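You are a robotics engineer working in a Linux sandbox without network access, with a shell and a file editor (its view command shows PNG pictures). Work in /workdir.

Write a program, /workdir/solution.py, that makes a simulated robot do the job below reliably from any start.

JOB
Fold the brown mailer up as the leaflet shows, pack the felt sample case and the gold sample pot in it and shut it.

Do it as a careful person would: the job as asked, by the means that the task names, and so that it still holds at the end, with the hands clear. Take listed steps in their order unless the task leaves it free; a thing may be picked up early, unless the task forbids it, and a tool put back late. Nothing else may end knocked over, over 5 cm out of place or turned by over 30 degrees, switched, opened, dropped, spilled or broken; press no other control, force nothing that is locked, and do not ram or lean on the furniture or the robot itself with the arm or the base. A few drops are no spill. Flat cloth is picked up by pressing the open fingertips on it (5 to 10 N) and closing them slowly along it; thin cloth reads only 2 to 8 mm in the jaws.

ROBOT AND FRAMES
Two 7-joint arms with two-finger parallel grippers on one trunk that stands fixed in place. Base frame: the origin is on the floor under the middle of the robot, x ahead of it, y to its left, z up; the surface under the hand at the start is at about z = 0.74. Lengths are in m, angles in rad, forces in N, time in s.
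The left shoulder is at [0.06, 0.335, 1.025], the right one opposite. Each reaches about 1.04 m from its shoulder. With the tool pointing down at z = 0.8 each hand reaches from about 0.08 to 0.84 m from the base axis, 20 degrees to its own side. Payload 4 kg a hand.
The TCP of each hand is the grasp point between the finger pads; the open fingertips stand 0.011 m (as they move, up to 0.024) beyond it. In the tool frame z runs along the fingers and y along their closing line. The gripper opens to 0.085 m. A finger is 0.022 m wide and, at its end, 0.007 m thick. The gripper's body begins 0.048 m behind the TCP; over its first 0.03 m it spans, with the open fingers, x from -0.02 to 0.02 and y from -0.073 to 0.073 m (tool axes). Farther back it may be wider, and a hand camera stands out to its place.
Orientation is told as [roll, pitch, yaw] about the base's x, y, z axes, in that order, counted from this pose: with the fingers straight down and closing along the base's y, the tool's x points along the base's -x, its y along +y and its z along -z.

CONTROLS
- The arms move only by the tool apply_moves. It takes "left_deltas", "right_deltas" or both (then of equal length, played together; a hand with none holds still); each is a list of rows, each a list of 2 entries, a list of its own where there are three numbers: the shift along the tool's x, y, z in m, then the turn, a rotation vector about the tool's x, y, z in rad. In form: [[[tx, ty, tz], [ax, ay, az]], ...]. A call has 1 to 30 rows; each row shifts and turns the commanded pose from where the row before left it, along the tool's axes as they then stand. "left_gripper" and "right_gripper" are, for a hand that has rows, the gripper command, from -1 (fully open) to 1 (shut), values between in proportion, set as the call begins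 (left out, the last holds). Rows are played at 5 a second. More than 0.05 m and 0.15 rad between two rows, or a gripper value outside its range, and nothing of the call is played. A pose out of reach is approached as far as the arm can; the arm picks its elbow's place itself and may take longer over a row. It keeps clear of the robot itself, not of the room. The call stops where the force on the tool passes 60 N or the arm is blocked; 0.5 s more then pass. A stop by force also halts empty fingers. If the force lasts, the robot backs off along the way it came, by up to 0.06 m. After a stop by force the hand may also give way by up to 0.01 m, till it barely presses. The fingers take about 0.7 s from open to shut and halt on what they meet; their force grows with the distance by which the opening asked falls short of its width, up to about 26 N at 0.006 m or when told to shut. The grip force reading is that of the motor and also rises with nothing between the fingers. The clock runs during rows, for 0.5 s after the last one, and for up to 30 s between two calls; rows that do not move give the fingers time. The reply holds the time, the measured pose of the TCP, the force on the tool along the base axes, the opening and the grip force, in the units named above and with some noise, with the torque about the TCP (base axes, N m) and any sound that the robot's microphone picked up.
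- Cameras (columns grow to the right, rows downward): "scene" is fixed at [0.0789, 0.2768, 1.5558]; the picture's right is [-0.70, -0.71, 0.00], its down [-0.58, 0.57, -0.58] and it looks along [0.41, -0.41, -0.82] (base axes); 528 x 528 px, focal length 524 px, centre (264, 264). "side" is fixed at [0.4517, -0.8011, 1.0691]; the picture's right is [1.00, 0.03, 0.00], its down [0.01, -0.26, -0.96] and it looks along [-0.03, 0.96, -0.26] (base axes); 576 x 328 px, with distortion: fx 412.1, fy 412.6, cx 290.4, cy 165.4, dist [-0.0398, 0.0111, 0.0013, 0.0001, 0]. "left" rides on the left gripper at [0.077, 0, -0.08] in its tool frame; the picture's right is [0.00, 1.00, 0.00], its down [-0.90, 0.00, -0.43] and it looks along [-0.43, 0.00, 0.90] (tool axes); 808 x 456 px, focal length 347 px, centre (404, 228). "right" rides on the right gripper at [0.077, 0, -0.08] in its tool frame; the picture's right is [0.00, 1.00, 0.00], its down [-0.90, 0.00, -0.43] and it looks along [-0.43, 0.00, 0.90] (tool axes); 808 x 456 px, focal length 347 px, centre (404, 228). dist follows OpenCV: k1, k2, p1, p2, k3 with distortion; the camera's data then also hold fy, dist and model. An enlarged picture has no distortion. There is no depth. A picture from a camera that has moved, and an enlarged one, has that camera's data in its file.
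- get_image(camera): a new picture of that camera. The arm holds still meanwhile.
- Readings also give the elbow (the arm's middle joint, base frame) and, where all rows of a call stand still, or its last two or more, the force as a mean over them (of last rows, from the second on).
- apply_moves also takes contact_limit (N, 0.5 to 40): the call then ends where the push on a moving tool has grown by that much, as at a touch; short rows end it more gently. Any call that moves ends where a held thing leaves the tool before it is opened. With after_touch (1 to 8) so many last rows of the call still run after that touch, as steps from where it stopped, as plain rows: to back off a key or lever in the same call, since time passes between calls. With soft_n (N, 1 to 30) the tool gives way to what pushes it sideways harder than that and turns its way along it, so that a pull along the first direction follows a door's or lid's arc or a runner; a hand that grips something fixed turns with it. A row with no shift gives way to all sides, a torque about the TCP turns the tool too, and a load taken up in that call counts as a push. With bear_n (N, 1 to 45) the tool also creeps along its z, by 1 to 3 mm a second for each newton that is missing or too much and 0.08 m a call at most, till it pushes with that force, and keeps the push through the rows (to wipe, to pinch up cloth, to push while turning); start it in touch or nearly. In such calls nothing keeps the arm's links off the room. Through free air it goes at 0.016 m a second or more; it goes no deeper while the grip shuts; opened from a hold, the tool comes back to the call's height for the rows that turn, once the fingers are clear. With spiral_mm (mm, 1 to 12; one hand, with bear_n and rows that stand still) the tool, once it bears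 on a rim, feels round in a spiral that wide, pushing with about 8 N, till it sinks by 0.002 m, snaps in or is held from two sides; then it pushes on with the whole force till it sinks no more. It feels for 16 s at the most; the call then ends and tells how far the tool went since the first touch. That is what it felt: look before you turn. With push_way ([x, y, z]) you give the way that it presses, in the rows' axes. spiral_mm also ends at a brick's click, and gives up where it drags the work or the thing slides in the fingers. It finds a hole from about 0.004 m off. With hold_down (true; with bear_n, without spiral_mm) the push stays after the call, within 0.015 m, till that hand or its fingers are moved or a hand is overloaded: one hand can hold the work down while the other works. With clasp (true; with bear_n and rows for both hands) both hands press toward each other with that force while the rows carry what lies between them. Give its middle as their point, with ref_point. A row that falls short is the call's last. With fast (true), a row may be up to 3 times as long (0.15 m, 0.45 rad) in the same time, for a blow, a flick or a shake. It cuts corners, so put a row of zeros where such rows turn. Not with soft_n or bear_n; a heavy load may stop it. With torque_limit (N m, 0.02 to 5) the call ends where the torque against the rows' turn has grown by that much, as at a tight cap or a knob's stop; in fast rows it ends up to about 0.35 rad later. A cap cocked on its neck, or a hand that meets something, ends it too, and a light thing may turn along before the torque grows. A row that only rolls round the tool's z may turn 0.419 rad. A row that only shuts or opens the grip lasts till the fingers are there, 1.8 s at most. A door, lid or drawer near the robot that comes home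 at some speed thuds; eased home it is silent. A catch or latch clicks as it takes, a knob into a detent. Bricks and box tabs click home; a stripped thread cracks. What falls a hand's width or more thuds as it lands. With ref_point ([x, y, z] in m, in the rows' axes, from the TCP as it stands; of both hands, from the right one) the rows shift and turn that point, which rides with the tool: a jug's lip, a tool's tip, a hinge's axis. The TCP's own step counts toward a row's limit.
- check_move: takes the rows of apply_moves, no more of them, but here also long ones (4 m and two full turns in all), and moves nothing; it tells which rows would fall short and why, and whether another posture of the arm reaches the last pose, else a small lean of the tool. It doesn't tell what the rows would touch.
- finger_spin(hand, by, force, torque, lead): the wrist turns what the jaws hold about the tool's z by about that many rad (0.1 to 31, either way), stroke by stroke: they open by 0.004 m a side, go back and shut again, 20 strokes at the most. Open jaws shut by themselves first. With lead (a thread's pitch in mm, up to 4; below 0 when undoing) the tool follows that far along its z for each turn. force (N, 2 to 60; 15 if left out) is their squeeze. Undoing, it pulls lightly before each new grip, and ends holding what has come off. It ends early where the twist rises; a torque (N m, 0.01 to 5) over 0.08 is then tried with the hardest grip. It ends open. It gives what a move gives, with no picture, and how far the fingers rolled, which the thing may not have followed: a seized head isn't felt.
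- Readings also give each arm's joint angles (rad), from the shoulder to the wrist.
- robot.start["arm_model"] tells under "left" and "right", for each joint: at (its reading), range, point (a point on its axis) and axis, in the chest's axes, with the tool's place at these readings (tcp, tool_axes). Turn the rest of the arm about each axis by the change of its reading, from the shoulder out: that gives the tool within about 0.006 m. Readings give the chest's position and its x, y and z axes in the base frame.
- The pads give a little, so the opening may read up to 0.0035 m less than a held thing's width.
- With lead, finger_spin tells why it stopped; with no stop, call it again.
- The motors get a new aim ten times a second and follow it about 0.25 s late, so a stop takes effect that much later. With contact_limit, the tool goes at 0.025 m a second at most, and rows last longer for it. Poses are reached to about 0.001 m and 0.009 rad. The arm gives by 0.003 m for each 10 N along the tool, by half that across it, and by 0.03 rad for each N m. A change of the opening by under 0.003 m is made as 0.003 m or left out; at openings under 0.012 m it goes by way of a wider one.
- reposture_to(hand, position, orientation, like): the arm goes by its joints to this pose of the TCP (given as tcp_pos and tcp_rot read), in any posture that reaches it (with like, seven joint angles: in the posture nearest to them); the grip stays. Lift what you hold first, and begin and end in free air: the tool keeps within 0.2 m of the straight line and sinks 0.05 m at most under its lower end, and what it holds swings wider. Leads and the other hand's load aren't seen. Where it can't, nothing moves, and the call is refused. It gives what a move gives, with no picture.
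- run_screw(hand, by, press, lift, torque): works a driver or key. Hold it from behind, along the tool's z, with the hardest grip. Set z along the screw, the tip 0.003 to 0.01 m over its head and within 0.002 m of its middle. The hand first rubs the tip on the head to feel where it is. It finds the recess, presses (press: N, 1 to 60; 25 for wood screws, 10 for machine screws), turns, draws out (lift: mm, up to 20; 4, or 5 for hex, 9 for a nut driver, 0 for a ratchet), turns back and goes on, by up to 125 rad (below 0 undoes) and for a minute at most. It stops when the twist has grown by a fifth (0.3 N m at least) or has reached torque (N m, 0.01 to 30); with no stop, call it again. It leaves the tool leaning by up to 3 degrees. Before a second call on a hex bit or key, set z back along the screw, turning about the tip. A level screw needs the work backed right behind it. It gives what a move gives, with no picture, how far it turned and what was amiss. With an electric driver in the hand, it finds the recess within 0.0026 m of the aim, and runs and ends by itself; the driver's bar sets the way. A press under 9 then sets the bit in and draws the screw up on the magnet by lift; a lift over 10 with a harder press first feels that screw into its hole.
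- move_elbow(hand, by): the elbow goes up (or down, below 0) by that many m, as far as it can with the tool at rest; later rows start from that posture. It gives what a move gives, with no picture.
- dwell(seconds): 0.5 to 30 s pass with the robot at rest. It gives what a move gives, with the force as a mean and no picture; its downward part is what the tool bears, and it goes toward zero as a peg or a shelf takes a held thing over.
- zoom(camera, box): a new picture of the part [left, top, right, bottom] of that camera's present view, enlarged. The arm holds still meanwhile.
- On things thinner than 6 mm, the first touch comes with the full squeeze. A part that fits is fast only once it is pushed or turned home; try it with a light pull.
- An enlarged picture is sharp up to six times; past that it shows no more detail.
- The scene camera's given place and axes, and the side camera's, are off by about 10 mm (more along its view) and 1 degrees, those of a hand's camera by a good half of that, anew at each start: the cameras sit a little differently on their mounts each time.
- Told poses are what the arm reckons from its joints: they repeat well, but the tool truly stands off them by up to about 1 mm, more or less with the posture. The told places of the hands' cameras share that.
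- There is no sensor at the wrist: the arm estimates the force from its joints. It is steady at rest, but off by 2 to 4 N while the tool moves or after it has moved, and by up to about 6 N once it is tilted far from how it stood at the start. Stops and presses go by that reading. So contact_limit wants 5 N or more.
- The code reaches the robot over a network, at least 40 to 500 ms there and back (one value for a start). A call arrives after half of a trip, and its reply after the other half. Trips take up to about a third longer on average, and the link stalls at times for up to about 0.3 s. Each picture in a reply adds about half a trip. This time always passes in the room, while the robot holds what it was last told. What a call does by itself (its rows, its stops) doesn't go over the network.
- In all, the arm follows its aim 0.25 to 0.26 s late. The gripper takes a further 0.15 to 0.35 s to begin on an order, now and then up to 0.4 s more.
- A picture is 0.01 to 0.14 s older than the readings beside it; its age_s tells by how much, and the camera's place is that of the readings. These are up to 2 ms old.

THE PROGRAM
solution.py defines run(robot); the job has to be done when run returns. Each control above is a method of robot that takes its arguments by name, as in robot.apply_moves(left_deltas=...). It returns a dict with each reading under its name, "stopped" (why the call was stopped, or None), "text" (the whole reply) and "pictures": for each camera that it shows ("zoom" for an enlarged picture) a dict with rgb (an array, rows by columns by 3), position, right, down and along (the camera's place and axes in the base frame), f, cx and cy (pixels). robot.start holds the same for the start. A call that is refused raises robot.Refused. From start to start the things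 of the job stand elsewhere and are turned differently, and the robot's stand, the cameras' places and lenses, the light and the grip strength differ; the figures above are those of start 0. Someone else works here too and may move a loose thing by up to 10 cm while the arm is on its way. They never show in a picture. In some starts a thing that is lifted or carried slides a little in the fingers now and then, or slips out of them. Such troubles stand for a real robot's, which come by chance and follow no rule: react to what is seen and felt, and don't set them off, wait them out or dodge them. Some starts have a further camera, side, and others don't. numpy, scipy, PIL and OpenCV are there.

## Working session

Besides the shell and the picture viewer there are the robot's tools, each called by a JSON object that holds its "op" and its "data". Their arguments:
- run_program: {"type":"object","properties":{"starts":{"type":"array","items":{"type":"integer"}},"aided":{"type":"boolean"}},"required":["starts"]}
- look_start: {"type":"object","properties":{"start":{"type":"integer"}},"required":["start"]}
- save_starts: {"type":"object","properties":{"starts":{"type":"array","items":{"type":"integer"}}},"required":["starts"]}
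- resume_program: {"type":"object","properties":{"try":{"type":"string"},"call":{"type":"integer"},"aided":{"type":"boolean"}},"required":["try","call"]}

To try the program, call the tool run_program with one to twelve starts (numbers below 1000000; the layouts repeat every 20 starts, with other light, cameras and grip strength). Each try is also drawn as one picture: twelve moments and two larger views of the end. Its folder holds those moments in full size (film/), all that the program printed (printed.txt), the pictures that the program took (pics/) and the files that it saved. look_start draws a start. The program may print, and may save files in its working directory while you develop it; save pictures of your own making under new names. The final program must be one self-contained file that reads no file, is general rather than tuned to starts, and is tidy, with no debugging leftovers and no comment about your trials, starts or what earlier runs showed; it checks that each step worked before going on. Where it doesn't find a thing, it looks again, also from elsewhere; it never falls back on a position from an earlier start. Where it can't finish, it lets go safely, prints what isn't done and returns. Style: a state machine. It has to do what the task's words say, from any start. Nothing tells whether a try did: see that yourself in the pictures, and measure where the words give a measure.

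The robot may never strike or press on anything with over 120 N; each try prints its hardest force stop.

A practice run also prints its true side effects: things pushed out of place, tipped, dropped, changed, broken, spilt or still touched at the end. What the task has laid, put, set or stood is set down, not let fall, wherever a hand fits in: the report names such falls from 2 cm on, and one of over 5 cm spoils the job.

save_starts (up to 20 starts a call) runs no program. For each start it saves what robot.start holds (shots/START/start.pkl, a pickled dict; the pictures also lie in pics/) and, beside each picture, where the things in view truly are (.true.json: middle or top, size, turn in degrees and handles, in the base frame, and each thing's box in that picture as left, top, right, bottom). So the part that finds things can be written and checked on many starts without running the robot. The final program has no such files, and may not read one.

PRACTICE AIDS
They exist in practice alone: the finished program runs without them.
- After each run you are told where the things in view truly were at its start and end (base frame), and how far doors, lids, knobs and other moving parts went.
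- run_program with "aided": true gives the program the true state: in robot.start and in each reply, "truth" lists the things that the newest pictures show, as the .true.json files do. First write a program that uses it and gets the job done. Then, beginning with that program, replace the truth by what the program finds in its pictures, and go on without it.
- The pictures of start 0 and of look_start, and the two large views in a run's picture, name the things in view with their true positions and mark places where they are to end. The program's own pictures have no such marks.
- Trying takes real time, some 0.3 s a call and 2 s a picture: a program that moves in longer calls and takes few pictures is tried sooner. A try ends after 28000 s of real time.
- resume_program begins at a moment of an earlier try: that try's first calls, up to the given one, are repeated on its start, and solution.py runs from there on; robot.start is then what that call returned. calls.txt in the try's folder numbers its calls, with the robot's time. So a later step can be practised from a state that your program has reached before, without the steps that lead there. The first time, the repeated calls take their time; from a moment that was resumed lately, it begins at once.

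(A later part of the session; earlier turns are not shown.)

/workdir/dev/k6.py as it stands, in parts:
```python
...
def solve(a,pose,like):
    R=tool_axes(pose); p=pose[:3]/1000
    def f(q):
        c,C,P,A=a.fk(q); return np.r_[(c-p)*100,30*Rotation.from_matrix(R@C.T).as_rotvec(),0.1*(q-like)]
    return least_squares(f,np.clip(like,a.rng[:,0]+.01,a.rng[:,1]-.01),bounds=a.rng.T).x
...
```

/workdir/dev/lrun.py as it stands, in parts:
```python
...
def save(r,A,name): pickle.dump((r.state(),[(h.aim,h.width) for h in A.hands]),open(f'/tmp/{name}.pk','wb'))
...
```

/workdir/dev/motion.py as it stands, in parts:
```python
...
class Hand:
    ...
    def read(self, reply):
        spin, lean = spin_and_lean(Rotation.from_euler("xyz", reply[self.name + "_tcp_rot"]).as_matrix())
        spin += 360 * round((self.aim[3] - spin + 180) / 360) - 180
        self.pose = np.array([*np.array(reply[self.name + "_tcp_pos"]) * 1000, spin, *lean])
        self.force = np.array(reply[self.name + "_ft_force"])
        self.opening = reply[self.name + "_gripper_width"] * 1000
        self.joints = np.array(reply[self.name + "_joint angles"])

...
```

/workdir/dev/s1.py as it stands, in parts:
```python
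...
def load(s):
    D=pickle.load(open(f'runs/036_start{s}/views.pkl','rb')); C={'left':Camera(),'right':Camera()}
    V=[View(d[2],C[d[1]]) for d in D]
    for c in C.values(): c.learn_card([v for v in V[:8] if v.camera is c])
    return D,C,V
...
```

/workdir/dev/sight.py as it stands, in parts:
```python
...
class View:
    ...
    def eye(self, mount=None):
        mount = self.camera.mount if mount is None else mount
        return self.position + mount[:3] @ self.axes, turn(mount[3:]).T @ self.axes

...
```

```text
truly, at the start (base frame, m): brown mailer middle [0.371, -0.069, 0.741], turned -55.0 degrees; felt sample case middle [0.435, 0.228, 0.748], turned -68.0 degrees; brown mailer inside top [0.374, -0.067, 0.743], turned -55.0 degrees; gold sample pot middle [0.605, -0.263, 0.748], turned -4.0 degrees; brown mailer right inner wall middle [0.478, -0.224, 0.741], turned to 0.0 degrees (shut 90.0, open 0.0); brown mailer right wall top middle [0.459, -0.198, 0.741], turned to 0.0 degrees (shut 90.0, open 0.0); brown mailer right outer wall middle [0.441, -0.171, 0.741], turned to -0.0 degrees (shut 90.0, open 0.0); brown mailer right front ear middle [0.366, -0.212, 0.741], turned to -0.0 degrees (shut 90.0, open 0.0); brown mailer left lid wing middle [0.453, 0.113, 0.741], turned to 0.0 degrees (shut 90.0, open 0.0); brown mailer right back ear middle [0.506, -0.116, 0.741], turned to 0.0 degrees (shut 90.0, open 0.0); brown mailer left back ear middle [0.375, 0.073, 0.741], turned to 0.0 degrees (shut 90.0, open 0.0); brown mailer lid middle [0.511, 0.027, 0.741], turned to -0.0 degrees (shut 90.0, open 0.0); brown mailer back wall middle [0.442, -0.02, 0.741], turned to -0.0 degrees (shut 90.0, open 0.0); brown mailer tuck flap middle [0.578,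 0.073, 0.741], turned to -0.0 degrees (shut 90.0, open 0.0); brown mailer left outer wall middle [0.301, 0.032, 0.741], turned to -0.0 degrees (shut 90.0, open 0.0); brown mailer left wall top middle [0.282, 0.059, 0.741], turned to 0.0 degrees (shut 90.0, open 0.0)
truly, at the end (base frame, m): brown mailer middle [0.426, -0.064, 0.741], turned -91.0 degrees; felt sample case middle [0.43, -0.035, 0.751], turned -162.0 degrees; brown mailer inside top [0.43, -0.064, 0.743], turned -91.0 degrees; gold sample pot middle [0.427, -0.102, 0.751], turned -12.0 degrees; brown mailer left wall top middle [0.428, 0.026, 0.801], turned to 90.1 degrees (shut 90.0, open 0.0); brown mailer right wall top middle [0.424, -0.154, 0.8], turned to 91.7 degrees (shut 90.0, open 0.0); brown mailer left outer wall middle [0.428, 0.03, 0.771], turned to 89.5 degrees (shut 90.0, open 0.0); brown mailer left lid wing middle [0.428, 0.017, 0.777], turned to 93.9 degrees (shut 90.0, open 0.0); brown mailer right lid wing middle [0.425, -0.146, 0.777], turned to 91.1 degrees (shut 90.0, open 0.0); brown mailer right outer wall middle [0.424, -0.158, 0.771], turned to 89.5 degrees (shut 90.0, open 0.0); brown mailer left inner wall middle [0.428, 0.022, 0.772], turned to 89.3 degrees (shut 90.0, open 0.0); brown mailer left back ear middle [0.459, 0.025, 0.769], turned to 89.5 degrees (shut 90.0, open 0.0); brown mailer right inner wall middle [0.424, -0.15, 0.771], turned to 87.6 degrees (shut 90.0, open 0.0); brown mailer left front ear middle [0.396, 0.027, 0.77], turned to 89.5 degrees (shut 90.0, open 0.0); brown mailer right front ear middle [0.392, -0.153, 0.77], turned to 89.5 degrees (shut 90.0, open 0.0); brown mailer right back ear middle [0.455, -0.155, 0.769], turned to 89.5 degrees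 (shut 90.0, open 0.0)
truly, parts that move: brown mailer right inner wall turns from 90 (shut) to 0 (open) degrees: 0 at the start, -15.3 to 112.3 on the way, 87.6 at the end; brown mailer right wall top turns from 90 (shut) to 0 (open) degrees: 0 at the start, -3.3 to 95.1 on the way, 91.7 at the end; brown mailer right outer wall turns from 90 (shut) to 0 (open) degrees: -0 at the start, -0.1 to 90.8 on the way, 89.5 at the end; brown mailer right front ear turns from 90 (shut) to 0 (open) degrees: -0 at the start, -78.9 to 137.8 on the way, 89.5 at the end; brown mailer left lid wing turns from 90 (shut) to 0 (open) degrees: 0 at the start, -1.4 to 172 on the way, 93.9 at the end; brown mailer right back ear turns from 90 (shut) to 0 (open) degrees: 0 at the start, -77.4 to 130.6 on the way, 89.5 at the end; brown mailer left back ear turns from 90 (shut) to 0 (open) degrees: 0 at the start, -77.4 to 133.3 on the way, 89.5 at the end; brown mailer lid turns from 90 (shut) to 0 (open) degrees: -0 at the start, -23.5 to 90.8 on the way, 90.8 at the end
Trouble at 'press the right wall home': stopped in row 3 (right hand): the force on the tool passed its limit at 60 N (the readings are from after the stop); the commanded pose is now the measured one
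Trouble at 'pack the felt sample case': the felt sample case is not in the fingers
Done: the mailer is folded, packed and shut.

start 907: the program ran to its end; ended at 1018 s after 545 calls; force stops 0; side effects: none; picture: runs/068_start907/film.png
truly, at the start (base frame, m): brown mailer middle [0.355, -0.041, 0.741], turned -76.0 degrees; felt sample case middle [0.427, 0.255, 0.748], turned 10.0 degrees; brown mailer inside top [0.359, -0.04, 0.743], turned -76.0 degrees; gold sample pot middle [0.643, -0.227, 0.748], turned -121.0 degrees; brown mailer left back ear middle [0.41, 0.09, 0.741], turned to 0.0 degrees (shut 90.0, open 0.0); brown mailer left lid wing middle [0.497, 0.1, 0.741], turned to 0.0 degrees (shut 90.0, open 0.0); brown mailer right inner wall middle [0.399, -0.224, 0.741], turned to 0.0 degrees (shut 90.0, open 0.0); brown mailer left wall top middle [0.318, 0.11, 0.741], turned to 0.0 degrees (shut 90.0, open 0.0); brown mailer left inner wall middle [0.311, 0.142, 0.741], turned to 0.0 degrees (shut 90.0, open 0.0); brown mailer left outer wall middle [0.326, 0.078, 0.741], turned to -0.0 degrees (shut 90.0, open 0.0); brown mailer right wall top middle [0.392, -0.193, 0.741], turned to 0.0 degrees (shut 90.0, open 0.0); brown mailer right back ear middle [0.464, -0.133, 0.741], turned to 0.0 degrees (shut 90.0, open 0.0); brown mailer right outer wall middle [0.384, -0.161, 0.741], turned to -0.0 degrees (shut 90.0, open 0.0); brown mailer back wall middle [0.439, -0.021, 0.741], turned to -0.0 degrees (shut 90.0, open 0.0); brown mailer lid middle [0.521, -0.001, 0.741], turned to -0.0 degrees (shut 90.0, open 0.0); brown mailer right lid wing middle [0.546, -0.102, 0.741], turned to 0.0 degrees (shut 90.0, open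 0.0)
truly, at the end (base frame, m): brown mailer middle [0.429, -0.066, 0.741], turned -89.0 degrees; felt sample case middle [0.431, -0.036, 0.751], turned 21.0 degrees; brown mailer inside top [0.433, -0.066, 0.743], turned -89.0 degrees; gold sample pot middle [0.432, -0.105, 0.751], turned -128.0 degrees; brown mailer left wall top middle [0.427, 0.024, 0.801], turned to 89.9 degrees (shut 90.0, open 0.0); brown mailer right wall top middle [0.43, -0.156, 0.8], turned to 91.6 degrees (shut 90.0, open 0.0); brown mailer left outer wall middle [0.427, 0.027, 0.771], turned to 89.5 degrees (shut 90.0, open 0.0); brown mailer left lid wing middle [0.428, 0.012, 0.777], turned to 99.6 degrees (shut 90.0, open 0.0); brown mailer left inner wall middle [0.427, 0.02, 0.772], turned to 89.4 degrees (shut 90.0, open 0.0); brown mailer right lid wing middle [0.431, -0.147, 0.777], turned to 91.6 degrees (shut 90.0, open 0.0); brown mailer right outer wall middle [0.431, -0.16, 0.771], turned to 89.5 degrees (shut 90.0, open 0.0); brown mailer left back ear middle [0.458, 0.025, 0.769], turned to 89.5 degrees (shut 90.0, open 0.0); brown mailer left front ear middle [0.395, 0.023, 0.77], turned to 89.5 degrees (shut 90.0, open 0.0); brown mailer right inner wall middle [0.43, -0.152, 0.771], turned to 87.7 degrees (shut 90.0, open 0.0); brown mailer right front ear middle [0.399, -0.157, 0.77], turned to 89.5 degrees (shut 90.0, open 0.0); brown mailer right back ear middle [0.461, -0.156, 0.769], turned to 89.5 degrees (shut 90.0, open 0.0)
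truly, parts that move: brown mailer left back ear turns from 90 (shut) to 0 (open) degrees: 0 at the start, -71.4 to 134.1 on the way, 89.5 at the end; brown mailer left lid wing turns from 90 (shut) to 0 (open) degrees: 0 at the start, -1.4 to 172 on the way, 99.6 at the end; brown mailer right inner wall turns from 90 (shut) to 0 (open) degrees: 0 at the start, -13.1 to 118.9 on the way, 87.7 at the end; brown mailer left wall top turns from 90 (shut) to 0 (open) degrees: 0 at the start, -3.6 to 98.1 on the way, 89.9 at the end; brown mailer left inner wall turns from 90 (shut) to 0 (open) degrees: 0 at the start, -12.6 to 109.3 on the way, 89.4 at the end; brown mailer left outer wall turns from 90 (shut) to 0 (open) degrees: -0 at the start, -2.8 to 90.5 on the way, 89.5 at the end; brown mailer right wall top turns from 90 (shut) to 0 (open) degrees: 0 at the start, -3.3 to 95.3 on the way, 91.6 at the end; brown mailer right back ear turns from 90 (shut) to 0 (open) degrees: 0 at the start, -71.4 to 129.6 on the way, 89.5 at the end
Trouble at 'square the blank': the right hand does not reach
Done: the mailer is folded, packed and shut.

start 910: the program ran to its end; ended at 728 s after 417 calls; force stops 0; side effects: none; picture: runs/068_start910/film.png
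truly, at the start (base frame, m): brown mailer middle [0.403, -0.023, 0.741], turned -57.0 degrees; felt sample case middle [0.456, 0.281, 0.748], turned -84.0 degrees; brown mailer inside top [0.407, -0.021, 0.743], turned -57.0 degrees; gold sample pot middle [0.414, -0.253, 0.748], turned -86.0 degrees; mailer leaflet middle [0.749, -0.195, 0.873], turned -92.0 degrees; brown mailer left lid wing middle [0.492, 0.157, 0.741], turned to 0.0 degrees (shut 90.0, open 0.0); brown mailer right inner wall middle [0.505, -0.181, 0.741], turned to 0.0 degrees (shut 90.0, open 0.0); brown mailer lid middle [0.547, 0.069, 0.741], turned to -0.0 degrees (shut 90.0, open 0.0); brown mailer tuck flap middle [0.615, 0.112, 0.741], turned to -0.0 degrees (shut 90.0, open 0.0); brown mailer left back ear middle [0.413, 0.12, 0.741], turned to 0.0 degrees (shut 90.0, open 0.0); brown mailer right wall top middle [0.487, -0.154, 0.741], turned to 0.0 degrees (shut 90.0, open 0.0); brown mailer back wall middle [0.476, 0.024, 0.741], turned to -0.0 degrees (shut 90.0, open 0.0); brown mailer right outer wall middle [0.47, -0.126, 0.741], turned to -0.0 degrees (shut 90.0, open 0.0); brown mailer right front ear middle [0.394, -0.165, 0.741], turned to -0.0 degrees (shut 90.0, open 0.0); brown mailer right lid wing middle [0.603, -0.018, 0.741], turned to 0.0 degrees (shut 90.0, open 0.0); brown mailer right back ear middle [0.537, -0.074, 0.741], turned to 0.0 degrees (shut 90.0, open 0.0)
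truly, at the end (base frame, m): brown mailer middle [0.434, -0.098, 0.741], turned -111.0 degrees; felt sample case middle [0.456, 0.281, 0.748], turned -84.0 degrees; brown mailer inside top [0.438, -0.099, 0.743], turned -111.0 degrees; gold sample pot middle [0.366, -0.31, 0.748], turned -86.0 degrees; brown mailer right lid wing middle [0.445, -0.213, 0.856], turned to 0.1 degrees (shut 90.0, open 0.0); brown mailer tuck flap middle [0.474, -0.113, 0.935], turned to 0.0 degrees (shut 90.0, open 0.0); brown mailer left lid wing middle [0.52, -0.02, 0.856], turned to 0.2 degrees (shut 90.0, open 0.0); brown mailer right wall top middle [0.402, -0.182, 0.801], turned to 88.0 degrees (shut 90.0, open 0.0); brown mailer left inner wall middle [0.498, 0.068, 0.777], turned to 24.4 degrees (shut 90.0, open 0.0); brown mailer left front ear middle [0.438, 0.004, 0.77], turned to 76.0 degrees (shut 90.0, open 0.0); brown mailer lid middle [0.483, -0.116, 0.855], turned to 8.8 degrees (shut 90.0, open 0.0); brown mailer right outer wall middle [0.4, -0.185, 0.771], turned to 89.5 degrees (shut 90.0, open 0.0); brown mailer right back ear middle [0.432, -0.193, 0.77], turned to 89.5 degrees (shut 90.0, open 0.0); brown mailer right inner wall middle [0.403, -0.178, 0.772], turned to 91.3 degrees (shut 90.0, open 0.0); brown mailer right front ear middle [0.371, -0.17, 0.771], turned to 89.5 degrees (shut 90.0, open 0.0); brown mailer left wall top middle [0.49, 0.046, 0.755], turned to 10.7 degrees (shut 90.0, open 0.0)
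truly, parts that move: brown mailer left lid wing turns from 90 (shut) to 0 (open) degrees: 0 at the start, 0 to 0.2 on the way, 0.2 at the end; brown mailer right inner wall turns from 90 (shut) to 0 (open) degrees: 0 at the start, -13.2 to 112.8 on the way, 91.3 at the end; brown mailer lid turns from 90 (shut) to 0 (open) degrees: -0 at the start, -0 to 24.4 on the way, 8.8 at the end; brown mailer tuck flap turns from 90 (shut) to 0 (open) degrees: -0 at the start, -34.9 to 76.9 on the way, 0 at the end; brown mailer left back ear turns from 90 (shut) to 0 (open) degrees: 0 at the start, -77.4 to 133.2 on the way, 66.8 at the end; brown mailer right wall top turns from 90 (shut) to 0 (open) degrees: 0 at the start, -3.2 to 94.4 on the way, 88 at the end; brown mailer back wall turns from 90 (shut) to 0 (open) degrees: -0 at the start, -0 to 163 on the way, 88.1 at the end; brown mailer right outer wall turns from 90 (shut) to 0 (open) degrees: -0 at the start, -0.1 to 91.1 on the way, 89.5 at the end
Trouble at 'roll the left wall in': the left hand does not reach
Trouble at 'fold the left ears in': an ear did not stay
Trouble at 'roll the left wall in': the right hand does not reach
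Trouble at 'fold the left ears in': the right hand does not reach
Trouble at 'fold the left ears in': the right hand does not reach
Trouble at 'fold the left ears in': the right hand does not reach
Trouble at 'fold the left ears in': the right hand does not reach
Not done: fold the left ears in, roll the left wall in, press the right wall home, pack the felt sample case, pack the gold sample pot, stand the lid up, fold the wings in, bend the tuck flap, shut the lid.

start 912: the program ran to its end; ended at 877 s after 583 calls; force stops 1, the hardest at 60 N; side effects: none; picture: runs/068_start912/film.png
truly, at the start (base frame, m): brown mailer middle [0.422, -0.026, 0.741], turned -71.0 degrees; felt sample case middle [0.457, 0.21, 0.748], turned -44.0 degrees; brown mailer inside top [0.426, -0.025, 0.743], turned -71.0 degrees; gold sample pot middle [0.309, -0.205, 0.748], turned 91.0 degrees; brown mailer left lid wing middle [0.549, 0.129, 0.741], turned to 0.0 degrees (shut 90.0, open 0.0); brown mailer left back ear middle [0.464, 0.111, 0.741], turned to 0.0 degrees (shut 90.0, open 0.0); brown mailer right inner wall middle [0.485, -0.203, 0.741], turned to 0.0 degrees (shut 90.0, open 0.0); brown mailer right wall top middle [0.474, -0.173, 0.741], turned to 0.0 degrees (shut 90.0, open 0.0); brown mailer left inner wall middle [0.359, 0.152, 0.741], turned to 0.0 degrees (shut 90.0, open 0.0); brown mailer left wall top middle [0.37, 0.121, 0.741], turned to 0.0 degrees (shut 90.0, open 0.0); brown mailer right outer wall middle [0.463, -0.142, 0.741], turned to -0.0 degrees (shut 90.0, open 0.0); brown mailer right front ear middle [0.38, -0.162, 0.741], turned to -0.0 degrees (shut 90.0, open 0.0); brown mailer left outer wall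 middle [0.381, 0.09, 0.741], turned to -0.0 degrees (shut 90.0, open 0.0); brown mailer right back ear middle [0.54, -0.106, 0.741], turned to 0.0 degrees (shut 90.0, open 0.0); brown mailer lid middle [0.583, 0.031, 0.741], turned to -0.0 degrees (shut 90.0, open 0.0); brown mailer back wall middle [0.503, 0.003, 0.741], turned to -0.0 degrees (shut 90.0, open 0.0)
truly, at the end (base frame, m): brown mailer middle [0.445, -0.058, 0.741], turned -91.0 degrees; felt sample case middle [0.447, -0.028, 0.751], turned -161.0 degrees; brown mailer inside top [0.449, -0.058, 0.743], turned -91.0 degrees; gold sample pot middle [0.445, -0.095, 0.751], turned 142.0 degrees; brown mailer left wall top middle [0.446, 0.032, 0.801], turned to 90.3 degrees (shut 90.0, open 0.0); brown mailer right wall top middle [0.443, -0.148, 0.8], turned to 92.4 degrees (shut 90.0, open 0.0); brown mailer left lid wing middle [0.446, 0.023, 0.777], turned to 92.6 degrees (shut 90.0, open 0.0); brown mailer left outer wall middle [0.446, 0.036, 0.771], turned to 89.5 degrees (shut 90.0, open 0.0); brown mailer right lid wing middle [0.443, -0.14, 0.777], turned to 90.4 degrees (shut 90.0, open 0.0); brown mailer right outer wall middle [0.443, -0.151, 0.771], turned to 89.5 degrees (shut 90.0, open 0.0); brown mailer left inner wall middle [0.446, 0.029, 0.771], turned to 89.0 degrees (shut 90.0, open 0.0); brown mailer right inner wall middle [0.443, -0.144, 0.771], turned to 86.9 degrees (shut 90.0, open 0.0); brown mailer left back ear middle [0.477, 0.032, 0.769], turned to 89.5 degrees (shut 90.0, open 0.0); brown mailer right front ear middle [0.411, -0.147, 0.77], turned to 89.5 degrees (shut 90.0, open 0.0); brown mailer right back ear middle [0.474, -0.148, 0.769], turned to 89.5 degrees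 (shut 90.0, open 0.0); brown mailer left front ear middle [0.414, 0.033, 0.77], turned to 89.5 degrees (shut 90.0, open 0.0)
truly, parts that move: brown mailer left lid wing turns from 90 (shut) to 0 (open) degrees: 0 at the start, -1.5 to 172 on the way, 92.6 at the end; brown mailer left back ear turns from 90 (shut) to 0 (open) degrees: 0 at the start, -69.2 to 136.9 on the way, 89.5 at the end; brown mailer right inner wall turns from 90 (shut) to 0 (open) degrees: 0 at the start, -13.4 to 119.3 on the way, 86.9 at the end; brown mailer right wall top turns from 90 (shut) to 0 (open) degrees: 0 at the start, -3.4 to 95.3 on the way, 92.4 at the end; brown mailer left inner wall turns from 90 (shut) to 0 (open) degrees: 0 at the start, -13.9 to 108 on the way, 89 at the end; brown mailer left wall top turns from 90 (shut) to 0 (open) degrees: 0 at the start, -3.4 to 98 on the way, 90.3 at the end; brown mailer right outer wall turns from 90 (shut) to 0 (open) degrees: -0 at the start, -0.1 to 90.9 on the way, 89.5 at the end; brown mailer right front ear turns from 90 (shut) to 0 (open) degrees: -0 at the start, -78.7 to 138.8 on the way, 89.5 at the end
Trouble at 'roll the left wall in': stopped in row 3 (left hand): the force on the tool passed its limit at 60 N (the readings are from after the stop); the commanded pose is now the measured one
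Done: the mailer is folded, packed and shut.

start 914: the program ran to its end; ended at 819 s after 538 calls; force stops 0; side effects: none; picture: runs/068_start914/film.png
truly, at the start (base frame, m): brown mailer middle [0.466, -0.018, 0.741], turned -97.0 degrees; felt sample case middle [0.491, 0.345, 0.748], turned 49.0 degrees; brown mailer inside top [0.47, -0.018, 0.743], turned -97.0 degrees; gold sample pot middle [0.426, -0.306, 0.748], turned 153.0 degrees; brown mailer left inner wall middle [0.488, 0.169, 0.741], turned to 0.0 degrees (shut 90.0, open 0.0); brown mailer left wall top middle [0.484, 0.137, 0.741], turned to 0.0 degrees (shut 90.0, open 0.0); brown mailer left front ear middle [0.396, 0.106, 0.741], turned to -0.0 degrees (shut 90.0, open 0.0); brown mailer right inner wall middle [0.445, -0.205, 0.741], turned to 0.0 degrees (shut 90.0, open 0.0); brown mailer left outer wall middle [0.481, 0.105, 0.741], turned to -0.0 degrees (shut 90.0, open 0.0); brown mailer right wall top middle [0.448, -0.172, 0.741], turned to 0.0 degrees (shut 90.0, open 0.0); brown mailer right outer wall middle [0.452, -0.14, 0.741], turned to -0.0 degrees (shut 90.0, open 0.0); brown mailer right front ear middle [0.369, -0.122, 0.741], turned to -0.0 degrees (shut 90.0, open 0.0); brown mailer right back ear middle [0.537, -0.141, 0.741], turned to 0.0 degrees (shut 90.0, open 0.0); brown mailer left back ear middle [0.564, 0.087, 0.741], turned to 0.0 degrees (shut 90.0, open 0.0); brown mailer front wall middle [0.381, -0.008, 0.741], turned to 0.0 degrees (shut 90.0, open 0.0); brown mailer right lid wing middle [0.625, -0.14, 0.741], turned to 0.0 degrees (shut 90.0, open 0.0)
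truly, at the end (base frame, m): brown mailer middle [0.438, -0.062, 0.741], turned -91.0 degrees; felt sample case middle [0.44, -0.034, 0.751], turned 18.0 degrees; brown mailer inside top [0.442, -0.062, 0.743], turned -91.0 degrees; gold sample pot middle [0.436, -0.1, 0.751], turned -170.0 degrees; brown mailer left wall top middle [0.44, 0.028, 0.801], turned to 89.6 degrees (shut 90.0, open 0.0); brown mailer right wall top middle [0.435, -0.152, 0.8], turned to 90.9 degrees (shut 90.0, open 0.0); brown mailer left outer wall middle [0.44, 0.031, 0.771], turned to 89.5 degrees (shut 90.0, open 0.0); brown mailer left lid wing middle [0.44, 0.019, 0.777], turned to 92.9 degrees (shut 90.0, open 0.0); brown mailer right outer wall middle [0.435, -0.156, 0.771], turned to 89.5 degrees (shut 90.0, open 0.0); brown mailer right lid wing middle [0.436, -0.144, 0.776], turned to 90.5 degrees (shut 90.0, open 0.0); brown mailer left inner wall middle [0.44, 0.024, 0.772], turned to 89.7 degrees (shut 90.0, open 0.0); brown mailer right inner wall middle [0.435, -0.148, 0.771], turned to 88.4 degrees (shut 90.0, open 0.0); brown mailer left back ear middle [0.471, 0.027, 0.769], turned to 89.5 degrees (shut 90.0, open 0.0); brown mailer right front ear middle [0.403, -0.151, 0.77], turned to 89.5 degrees (shut 90.0, open 0.0); brown mailer left front ear middle [0.408, 0.029, 0.77], turned to 89.5 degrees (shut 90.0, open 0.0); brown mailer right back ear middle [0.466, -0.153, 0.769], turned to 89.5 degrees (shut 90.0, open 0.0)
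truly, parts that move: brown mailer left inner wall turns from 90 (shut) to 0 (open) degrees: 0 at the start, -12.4 to 108.2 on the way, 89.7 at the end; brown mailer left wall top turns from 90 (shut) to 0 (open) degrees: 0 at the start, -3.5 to 98 on the way, 89.6 at the end; brown mailer left front ear turns from 90 (shut) to 0 (open) degrees: -0 at the start, -78.9 to 149.1 on the way, 89.5 at the end; brown mailer right inner wall turns from 90 (shut) to 0 (open) degrees: 0 at the start, -14.5 to 116.2 on the way, 88.4 at the end; brown mailer left outer wall turns from 90 (shut) to 0 (open) degrees: -0 at the start, -1.9 to 90.5 on the way, 89.5 at the end; brown mailer right wall top turns from 90 (shut) to 0 (open) degrees: 0 at the start, -3.4 to 95.3 on the way, 90.9 at the end; brown mailer right outer wall turns from 90 (shut) to 0 (open) degrees: -0 at the start, -0.1 to 90.4 on the way, 89.5 at the end; brown mailer right front ear turns from 90 (shut) to 0 (open) degrees: -0 at the start, -78.9 to 137.8 on the way, 89.5 at the end
Done: the mailer is folded, packed and shut.

start 917: the program ran to its end; ended at 988 s after 590 calls; force stops 1, the hardest at 60 N; side effects: none; picture: runs/068_start917/film.png
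truly, at the start (base frame, m): brown mailer middle [0.455, -0.051, 0.741], turned -60.0 degrees; felt sample case middle [0.433, 0.269, 0.748], turned -105.0 degrees; brown mailer inside top [0.459, -0.049, 0.743], turned -60.0 degrees; gold sample pot middle [0.542, -0.315, 0.748], turned 82.0 degrees; brown mailer left lid wing middle [0.552, 0.125, 0.741], turned to 0.0 degrees (shut 90.0, open 0.0); brown mailer right inner wall middle [0.55, -0.214, 0.741], turned to 0.0 degrees (shut 90.0, open 0.0); brown mailer right wall top middle [0.533, -0.186, 0.741], turned to 0.0 degrees (shut 90.0, open 0.0); brown mailer right front ear middle [0.44, -0.193, 0.741], turned to -0.0 degrees (shut 90.0, open 0.0); brown mailer left back ear middle [0.471, 0.091, 0.741], turned to 0.0 degrees (shut 90.0, open 0.0); brown mailer right outer wall middle [0.517, -0.157, 0.741], turned to -0.0 degrees (shut 90.0, open 0.0); brown mailer left inner wall middle [0.361, 0.112, 0.741], turned to 0.0 degrees (shut 90.0, open 0.0); brown mailer left wall top middle [0.377, 0.084, 0.741], turned to 0.0 degrees (shut 90.0, open 0.0); brown mailer left outer wall middle [0.394, 0.056, 0.741], turned to -0.0 degrees (shut 90.0, open 0.0); brown mailer right back ear middle [0.586, -0.108, 0.741], turned to 0.0 degrees (shut 90.0, open 0.0); brown mailer lid middle [0.603, 0.034, 0.741], turned to -0.0 degrees (shut 90.0, open 0.0); brown mailer front wall middle [0.381, -0.094, 0.741], turned to 0.0 degrees (shut 90.0, open 0.0)
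truly, at the end (base frame, m): brown mailer middle [0.427, -0.08, 0.741], turned -85.0 degrees; felt sample case middle [0.445, -0.052, 0.751], turned -155.0 degrees; brown mailer inside top [0.431, -0.08, 0.743], turned -85.0 degrees; gold sample pot middle [0.463, -0.111, 0.751], turned 104.0 degrees; brown mailer left lid wing middle [0.459, 0.004, 0.857], turned to 93.6 degrees (shut 90.0, open 0.0); brown mailer right lid wing middle [0.473, -0.158, 0.857], turned to 90.9 degrees (shut 90.0, open 0.0); brown mailer tuck flap middle [0.486, -0.075, 0.936], turned to 12.3 degrees (shut 90.0, open 0.0); brown mailer left wall top middle [0.42, 0.01, 0.801], turned to 88.5 degrees (shut 90.0, open 0.0); brown mailer right wall top middle [0.435, -0.17, 0.8], turned to 90.7 degrees (shut 90.0, open 0.0); brown mailer left outer wall middle [0.42, 0.013, 0.771], turned to 89.5 degrees (shut 90.0, open 0.0); brown mailer left front ear middle [0.388, 0.007, 0.77], turned to 89.5 degrees (shut 90.0, open 0.0); brown mailer left inner wall middle [0.42, 0.006, 0.772], turned to 90.8 degrees (shut 90.0, open 0.0); brown mailer left back ear middle [0.452, 0.013, 0.77], turned to 89.5 degrees (shut 90.0, open 0.0); brown mailer lid middle [0.487, -0.075, 0.855], turned to -1.4 degrees (shut 90.0, open 0.0); brown mailer right front ear middle [0.403, -0.172, 0.77], turned to 89.5 degrees (shut 90.0, open 0.0); brown mailer right outer wall middle [0.435, -0.173, 0.771], turned to 89.5 degrees (shut 90.0, open 0.0)
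truly, parts that move: brown mailer left lid wing turns from 90 (shut) to 0 (open) degrees: 0 at the start, -1.5 to 172 on the way, 93.6 at the end; brown mailer right inner wall turns from 90 (shut) to 0 (open) degrees: 0 at the start, -13.6 to 113.8 on the way, 88.7 at the end; brown mailer right wall top turns from 90 (shut) to 0 (open) degrees: 0 at the start, -3.4 to 95 on the way, 90.7 at the end; brown mailer right front ear turns from 90 (shut) to 0 (open) degrees: -0 at the start, -78.9 to 137.3 on the way, 89.5 at the end; brown mailer left back ear turns from 90 (shut) to 0 (open) degrees: 0 at the start, -77.5 to 135.1 on the way, 89.5 at the end; brown mailer right outer wall turns from 90 (shut) to 0 (open) degrees: -0 at the start, -0.1 to 90.5 on the way, 89.5 at the end; brown mailer left inner wall turns from 90 (shut) to 0 (open) degrees: 0 at the start, -12.4 to 109.2 on the way, 90.8 at the end; brown mailer left wall top turns from 90 (shut) to 0 (open) degrees: 0 at the start, -3.6 to 98 on the way, 88.5 at the end
Trouble at 'roll the right wall in': stopped in row 3 (right hand): the force on the tool passed its limit at 60 N (the readings are from after the stop); the commanded pose is now the measured one
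Trouble at 'bend the tuck flap': the right hand does not reach
Trouble at 'bend the tuck flap': the right hand does not reach
Trouble at 'bend the tuck flap': the right hand does not reach
Trouble at 'bend the tuck flap': the right hand does not reach
Trouble at 'bend the tuck flap': the right hand does not reach
Not done: bend the tuck flap, shut the lid.

start 918: the program ran to its end; ended at 957 s after 641 calls; force stops 1, the hardest at 60 N; side effects: none; picture: runs/068_start918/film.png
truly, at the start (base frame, m): brown mailer middle [0.368, 0.025, 0.741], turned -118.0 degrees; felt sample case middle [0.583, 0.209, 0.748], turned -159.0 degrees; brown mailer inside top [0.372, 0.023, 0.743], turned -118.0 degrees; gold sample pot middle [0.372, -0.242, 0.748], turned -160.0 degrees; brown mailer right lid wing middle [0.47, -0.147, 0.741], turned to 0.0 degrees (shut 90.0, open 0.0); brown mailer left inner wall middle [0.456, 0.191, 0.741], turned to 0.0 degrees (shut 90.0, open 0.0); brown mailer tuck flap middle [0.59, -0.093, 0.741], turned to -0.0 degrees (shut 90.0, open 0.0); brown mailer left wall top middle [0.441, 0.163, 0.741], turned to 0.0 degrees (shut 90.0, open 0.0); brown mailer right back ear middle [0.389, -0.116, 0.741], turned to 0.0 degrees (shut 90.0, open 0.0); brown mailer lid middle [0.518, -0.055, 0.741], turned to -0.0 degrees (shut 90.0, open 0.0); brown mailer left outer wall middle [0.426, 0.134, 0.741], turned to -0.0 degrees (shut 90.0, open 0.0); brown mailer left back ear middle [0.497, 0.087, 0.741], turned to 0.0 degrees (shut 90.0, open 0.0); brown mailer back wall middle [0.444, -0.015, 0.741], turned to -0.0 degrees (shut 90.0, open 0.0); brown mailer left front ear middle [0.347, 0.166, 0.741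], turned to -0.0 degrees (shut 90.0, open 0.0); mailer leaflet middle [0.781, 0.19, 0.873], turned -76.0 degrees; brown mailer left lid wing middle [0.568, 0.036, 0.741], turned to 0.0 degrees (shut 90.0, open 0.0)
truly, at the end (base frame, m): brown mailer middle [0.429, -0.033, 0.741], turned -94.0 degrees; felt sample case middle [0.432, -0.006, 0.751], turned -164.0 degrees; brown mailer inside top [0.433, -0.034, 0.743], turned -94.0 degrees; gold sample pot middle [0.427, -0.072, 0.751], turned -125.0 degrees; brown mailer left wall top middle [0.434, 0.057, 0.8], turned to 91.0 degrees (shut 90.0, open 0.0); brown mailer right wall top middle [0.423, -0.123, 0.8], turned to 91.1 degrees (shut 90.0, open 0.0); brown mailer left lid wing middle [0.434, 0.048, 0.777], turned to 90.2 degrees (shut 90.0, open 0.0); brown mailer left outer wall middle [0.435, 0.06, 0.771], turned to 89.5 degrees (shut 90.0, open 0.0); brown mailer right outer wall middle [0.423, -0.127, 0.771], turned to 89.5 degrees (shut 90.0, open 0.0); brown mailer right lid wing middle [0.424, -0.115, 0.776], turned to 90.1 degrees (shut 90.0, open 0.0); brown mailer left inner wall middle [0.434, 0.053, 0.771], turned to 88.3 degrees (shut 90.0, open 0.0); brown mailer right inner wall middle [0.423, -0.12, 0.771], turned to 88.2 degrees (shut 90.0, open 0.0); brown mailer left back ear middle [0.465, 0.055, 0.769], turned to 89.5 degrees (shut 90.0, open 0.0); brown mailer right front ear middle [0.391, -0.121, 0.77], turned to 89.5 degrees (shut 90.0, open 0.0); brown mailer left front ear middle [0.402, 0.058, 0.77], turned to 89.5 degrees (shut 90.0, open 0.0); brown mailer right back ear middle [0.454, -0.125, 0.769], turned to 89.5 degrees (shut 90.0, open 0.0)
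truly, parts that move: brown mailer right lid wing turns from 90 (shut) to 0 (open) degrees: 0 at the start, 0 to 172 on the way, 90.1 at the end; brown mailer left inner wall turns from 90 (shut) to 0 (open) degrees: 0 at the start, -12.3 to 108.5 on the way, 88.3 at the end; brown mailer tuck flap turns from 90 (shut) to 0 (open) degrees: -0 at the start, -27.6 to 117.3 on the way, 88.3 at the end; brown mailer left wall top turns from 90 (shut) to 0 (open) degrees: 0 at the start, -3.6 to 98 on the way, 91 at the end; brown mailer right back ear turns from 90 (shut) to 0 (open) degrees: 0 at the start, -73.1 to 130.6 on the way, 89.5 at the end; brown mailer lid turns from 90 (shut) to 0 (open) degrees: -0 at the start, -25.4 to 91.2 on the way, 91.2 at the end; brown mailer left outer wall turns from 90 (shut) to 0 (open) degrees: -0 at the start, -1.3 to 90.5 on the way, 89.5 at the end; brown mailer left back ear turns from 90 (shut) to 0 (open) degrees: 0 at the start, -73.1 to 134.3 on the way, 89.5 at the end
Trouble at 'loosen the front wall': the front wall does not come off the table
Trouble at 'roll the left wall in': stopped in row 3 (left hand): the force on the tool passed its limit at 60 N (the readings are from after the stop); the commanded pose is now the measured one
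Done: the mailer is folded, packed and shut.

start 919: the program ran to its end; ended at 1046 s after 598 calls; force stops 0; side effects: none; picture: runs/068_start919/film.png
truly, at the start (base frame, m): brown mailer middle [0.463, 0.068, 0.741], turned -67.0 degrees; felt sample case middle [0.516, 0.363, 0.748], turned 41.0 degrees; brown mailer inside top [0.467, 0.069, 0.743], turned -67.0 degrees; gold sample pot middle [0.634, -0.088, 0.748], turned 35.0 degrees; brown mailer right front ear middle [0.429, -0.071, 0.741], turned to -0.0 degrees (shut 90.0, open 0.0); brown mailer right outer wall middle [0.511, -0.046, 0.741], turned to -0.0 degrees (shut 90.0, open 0.0); brown mailer right wall top middle [0.523, -0.076, 0.741], turned to 0.0 degrees (shut 90.0, open 0.0); brown mailer right inner wall middle [0.536, -0.106, 0.741], turned to 0.0 degrees (shut 90.0, open 0.0); brown mailer left lid wing middle [0.581, 0.23, 0.741], turned to 0.0 degrees (shut 90.0, open 0.0); brown mailer front wall middle [0.384, 0.035, 0.741], turned to 0.0 degrees (shut 90.0, open 0.0); brown mailer right back ear middle [0.585, -0.005, 0.741], turned to 0.0 degrees (shut 90.0, open 0.0); brown mailer left back ear middle [0.497, 0.207, 0.741], turned to 0.0 degrees (shut 90.0, open 0.0); brown mailer left inner wall middle [0.39, 0.241, 0.741], turned to 0.0 degrees (shut 90.0, open 0.0); brown mailer back wall middle [0.542, 0.101, 0.741], turned to -0.0 degrees (shut 90.0, open 0.0); brown mailer left wall top middle [0.403, 0.212, 0.741], turned to 0.0 degrees (shut 90.0, open 0.0); brown mailer left outer wall middle [0.415, 0.181, 0.741], turned to -0.0 degrees (shut 90.0, open 0.0)
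truly, at the end (base frame, m): brown mailer middle [0.432, -0.028, 0.741], turned -89.0 degrees; felt sample case middle [0.433, 0.002, 0.751], turned 21.0 degrees; brown mailer inside top [0.436, -0.028, 0.743], turned -89.0 degrees; gold sample pot middle [0.434, -0.066, 0.751], turned 75.0 degrees; brown mailer right wall top middle [0.434, -0.119, 0.8], turned to 91.4 degrees (shut 90.0, open 0.0); brown mailer left wall top middle [0.43, 0.062, 0.8], turned to 90.6 degrees (shut 90.0, open 0.0); brown mailer right outer wall middle [0.434, -0.122, 0.771], turned to 89.5 degrees (shut 90.0, open 0.0); brown mailer right lid wing middle [0.434, -0.11, 0.776], turned to 91.3 degrees (shut 90.0, open 0.0); brown mailer left outer wall middle [0.43, 0.065, 0.771], turned to 89.5 degrees (shut 90.0, open 0.0); brown mailer left lid wing middle [0.43, 0.052, 0.777], turned to 94.6 degrees (shut 90.0, open 0.0); brown mailer right inner wall middle [0.434, -0.115, 0.771], turned to 87.9 degrees (shut 90.0, open 0.0); brown mailer left inner wall middle [0.43, 0.058, 0.771], turned to 88.7 degrees (shut 90.0, open 0.0); brown mailer left back ear middle [0.461, 0.062, 0.769], turned to 89.5 degrees (shut 90.0, open 0.0); brown mailer right front ear middle [0.402, -0.119, 0.77], turned to 89.5 degrees (shut 90.0, open 0.0); brown mailer right back ear middle [0.465, -0.118, 0.769], turned to 89.5 degrees (shut 90.0, open 0.0); brown mailer left front ear middle [0.398, 0.061, 0.77], turned to 89.5 degrees (shut 90.0, open 0.0)
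truly, parts that move: brown mailer right front ear turns from 90 (shut) to 0 (open) degrees: -0 at the start, -78.9 to 140 on the way, 89.5 at the end; brown mailer right outer wall turns from 90 (shut) to 0 (open) degrees: -0 at the start, -0.1 to 90.4 on the way, 89.5 at the end; brown mailer right wall top turns from 90 (shut) to 0 (open) degrees: 0 at the start, -3.5 to 95.2 on the way, 91.4 at the end; brown mailer right inner wall turns from 90 (shut) to 0 (open) degrees: 0 at the start, -12.9 to 113.7 on the way, 87.9 at the end; brown mailer left lid wing turns from 90 (shut) to 0 (open) degrees: 0 at the start, -1.5 to 172 on the way, 94.6 at the end; brown mailer front wall turns from 90 (shut) to 0 (open) degrees: 0 at the start, 0 to 161.6 on the way, 89.2 at the end; brown mailer right back ear turns from 90 (shut) to 0 (open) degrees: 0 at the start, -76.8 to 130.6 on the way, 89.5 at the end; brown mailer left back ear turns from 90 (shut) to 0 (open) degrees: 0 at the start, -76.8 to 134.7 on the way, 89.5 at the end
Trouble at 'fold the left ears in': it found no way there; nothing moved
Done: the mailer is folded, packed and shut.
```

```bash
cd /workdir; python - <<'E'
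from PIL import Image
import glob,json,numpy as np
ims=[]
for s in (903,910,917):
    f=sorted(glob.glob(f'runs/068_start{s}/film/*.png'))[-3:]
    ims.append([Image.open(x).convert('RGB').resize((400,400)) for x in f]); print(s,[x[-12:] for x in f])
    print('  ',' '.join(l.split()[0]+l.split()[3][:2] for l in open(f'runs/068_start{s}/calls.txt').read().splitlines()[-42:]))
    print('  repost',[l.split()[0]+'@'+l.split()[1] for l in open(f'runs/068_start{s}/calls.txt') if 'repost' in l])
    for j in sorted(glob.glob(f'runs/068_start{s}/pics/*right.json'))[-2:]:
        d=json.load(open(j)); print('  ',j[-16:],np.round(d['position'],2),np.round(d['along'],2))
W=Image.new('RGB',(1200,1200))
for i,r in enumerate(ims):
    for k,im in enumerate(r): W.paste(im,(400*k,400*i))
W.resize((960,960)).save('dev/f68.jpg',quality=85)
E
grep -h "repost r" runs/06[247]_start*/log.txt runs/059*/log.txt| cut -c1-90 | head -24; grep -h "out of reach" runs/06[247]_start*/log.txt runs/059*/log.txt | grep right | sed -E 's/.*can: //; s/row [0-9]+//g; s/short by.*//' | sort | uniq -c | sort -rn | head
```

```text
903 ['/09_508s.png', '/10_661s.png', '/11_698s.png']
   419ap 420ap 421ap 422ap 423ge 424ge 425ge 426ge 427ap 428ap 429ap 430ap 431mo 432ap 433ap 434ap 435ap 436ge 437ge 438ge 439ge 440ap 441ap 442ap 443ap 444mo 445ap 446ap 447ap 448ap 449ge 450ge 451ge 452ge 453ap 454ap 455ap 456ap 457mo 458ap 459ap 460ap
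  repost ['16@15.9', '260@411.3', '281@445.5', '304@488.7', '381@608.0']
   s/499_right.json [ 0.42 -0.28  1.01] [-0.14  0.22 -0.96]
   s/501_right.json [ 0.42 -0.28  1.01] [-0.14  0.22 -0.96]
910 ['/09_488s.png', '/10_674s.png', '/11_728s.png']
   376ge 377ap 378ap 379ap 380ap 381ap 382ap 383ap 384ap 385ap 386ge 387ge 388ap 389ap 390ap 391ap 392ap 393ap 394ap 395ap 396ap 397ap 398ge 399ge 400ap 401ap 402ap 403ap 404ap 405ap 406ap 407ap 408ap 409ge 410ge 411ap 412ap 413ap 414ap 415ap 416ap 417ap
  repost ['14@16.6', '252@433.9', '257@444.4', '280@488.1', '342@598.8']
   s/447_right.json [ 0.25 -0.15  1.  ] [ 0.4  -0.15 -0.9 ]
   s/459_right.json [ 0.25 -0.15  1.  ] [ 0.41 -0.15 -0.9 ]
917 ['/09_749s.png', '/10_879s.png', '/11_988s.png']
   549ap 550ap 551ap 552ap 553ap 554mo 555ap 556mo 557ap 558ap 559ge 560ge 561ap 562mo 563ap 564ap 565ap 566ge 567ge 568ap 569ap 570mo 571ap 572ap 573mo 574ap 575ap 576ap 577ap 578ap 579ge 580ge 581ap 582ge 583ge 584ap 585ap 586ap 587ap 588ap 589mo 590ap
  repost ['14@15.9', '246@423.7', '267@462.1', '290@506.5', '370@633.2', '419@705.8']
   s/635_right.json [ 0.45 -0.37  1.07] [-0.05  0.64 -0.76]
   s/638_right.json [ 0.43 -0.29  1.01] [-0.15  0.22 -0.96]
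  # 260 repost r E 238 [-1.   0.2 -1.2  2.4  0.3  0.3 -0.3]
  # 199 repost r E 246 [-1.   0.2 -1.2  2.4  0.3  0.3 -2. ]
  # 425 repost r E 227 [-0.9  0.2 -1.1  2.4  0.3  0.3 -0.4]
  # 285 repost r E 243 [-1.1  0.1 -1.2  2.4  0.2  0.3 -0.3]
  # 258 repost r E 214 [-1.   0.2 -1.2  2.4  0.2  0.3 -0.3]
  # 190 repost r E 227 [-1.   0.2 -1.2  2.4  0.4  0.3 -2. ]
  # 195 repost r E 227 [-0.3  0.1 -0.4  2.4 -0.3  0.3  0.3]
  # 266 repost r E 216 [-1.   0.2 -1.1  2.4  0.2  0.3 -0.3]
  # 198 repost r E 242 [-1.1  0.2 -1.3  2.4  0.3  0.3 -2. ]
  # 203 repost r E 242 [-0.2  0.  -0.3  2.4 -0.4  0.3  0.3]
  # 275 repost r E 223 [-1.1  0.2 -1.3  2.4  0.4  0.3 -0.5]
  # 264 repost r E 240 [-0.9  0.2 -1.2  2.4  0.4  0.3 -0.5]
  # 213 repost r E 254 [-0.9  0.1 -1.1  2.4  0.3  0.2 -2.1]
  # 218 repost r E 254 [ 0.2  0.  -0.   2.4 -0.2  0.3  0. ]
  # 291 repost r E 222 [-0.7  0.1 -0.9  2.4  0.1  0.2 -0.2]
  # 254 repost r E 237 [-1.1  0.2 -1.2  2.4  0.3  0.3 -0.4]
  # 322 repost r E 197 [-1.1  0.2 -1.2  2.4  0.3  0.3 -0.4]
  # 254 repost r E 210 [-1.1  0.2 -1.2  2.4  0.3  0.3 -0.4]
  # 248 repost r E 204 [-1.1  0.2 -1.2  2.4  0.3  0.3 -0.4]
  # 260 repost r E 240 [-1.   0.2 -1.2  2.4  0.3  0.3 -0.4]
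  # 247 repost r E 228 [-1.   0.2 -1.2  2.4  0.2  0.3 -0.3]
  # 288 repost r E 231 [-1.   0.2 -1.2  2.4  0.3  0.3 -0.4]
  # 254 repost r E 221 [-1.1  0.2 -1.2  2.4  0.3  0.3 -0.4]
  # 243 repost r E 232 [-1.1  0.2 -1.2  2.4  0.3  0.3 -0.4]
      2  (: joint 3, 7 at its end (1 is at the shoulder); 
      1  (: joint 4 at its end (1 is at the shoulder); 
```

View /workdir/dev/f68.jpg

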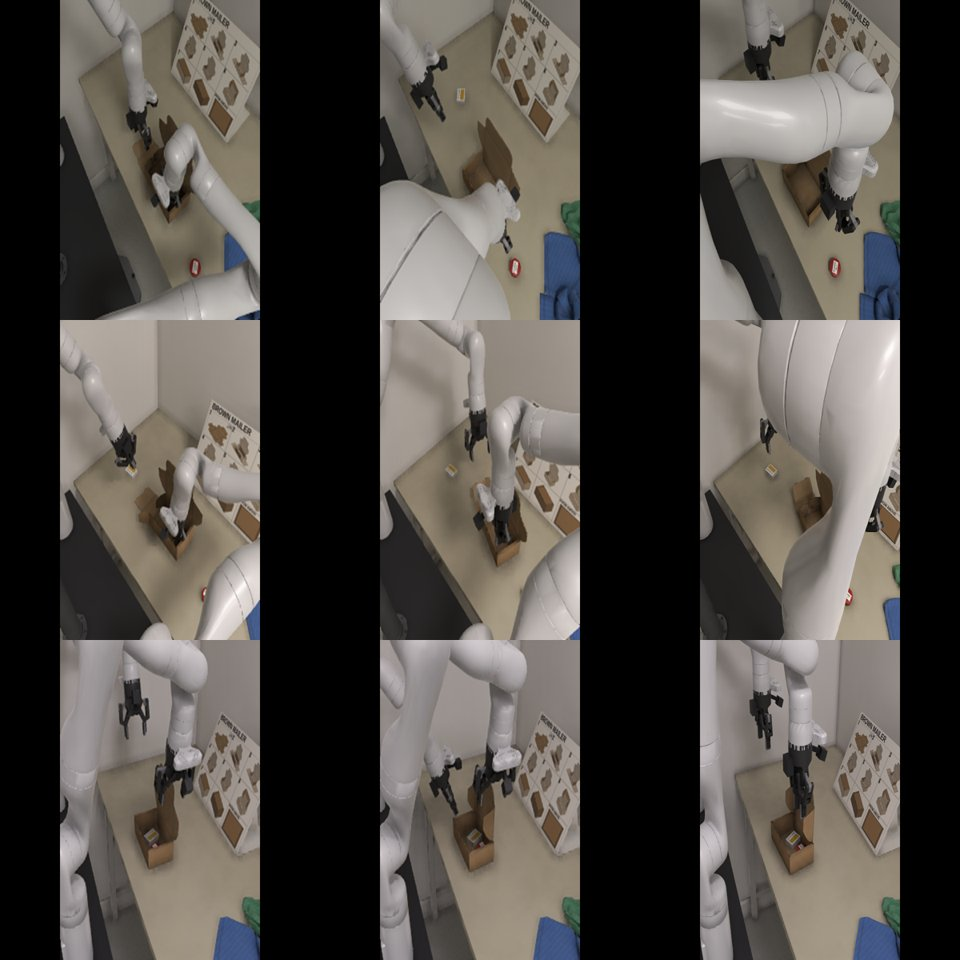

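```bash
cd /workdir; python - <<'E'
import pickle,glob,numpy as np
from scipy.spatial.transform import Rotation as R
np.set_printoptions(precision=1,suppress=True)
fs=sorted(glob.glob('shots/*/start.pkl'))
for f in fs[::3]:
    s=pickle.load(open(f,'rb')); m=s['arm_model']['right']
    if f==fs[0]: print([k for k in s if 'chest' in k], type(m), m.keys() if isinstance(m,dict) else m[0])
    J=m['joints'] if 'joints' in m else None
    P=np.array([j['point'] for j in J])*1000; A=np.array([j['axis'] for j in J]); q=np.array([j['at'] for j in J])
    def meet(i,k):
        M=np.zeros((3,3)); b=np.zeros(3)
        for n in (i,i+1,k): N=np.eye(3)-np.outer(A[n],A[n]); M+=N; b+=N@P[n]
        return np.linalg.solve(M,b)
    S,W=meet(0,2),meet(4,6); d=R.from_rotvec(A[3]*(J[3]['range'][1]-q[3])).apply(W-P[3])+P[3]-S
    ck=[k for k in s if 'chest' in k]
    print(f[6:9],np.array(s[ck[0]])*1000,'S',S,'wrist-tcp',np.linalg.norm(W-np.array(m['tcp'])*1000).round(1),'dmin',np.linalg.norm(d).round(1),J[3]['range'])
E
```

```text
['chest position', 'chest axes'] <class 'dict'> dict_keys(['at', 'range', 'point', 'axis', 'slides', 'tcp', 'tool_axes'])Traceback (most recent call last):
  File "<stdin>", line 9, in <module>
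TypeError: 'NoneType' object is not iterable
```

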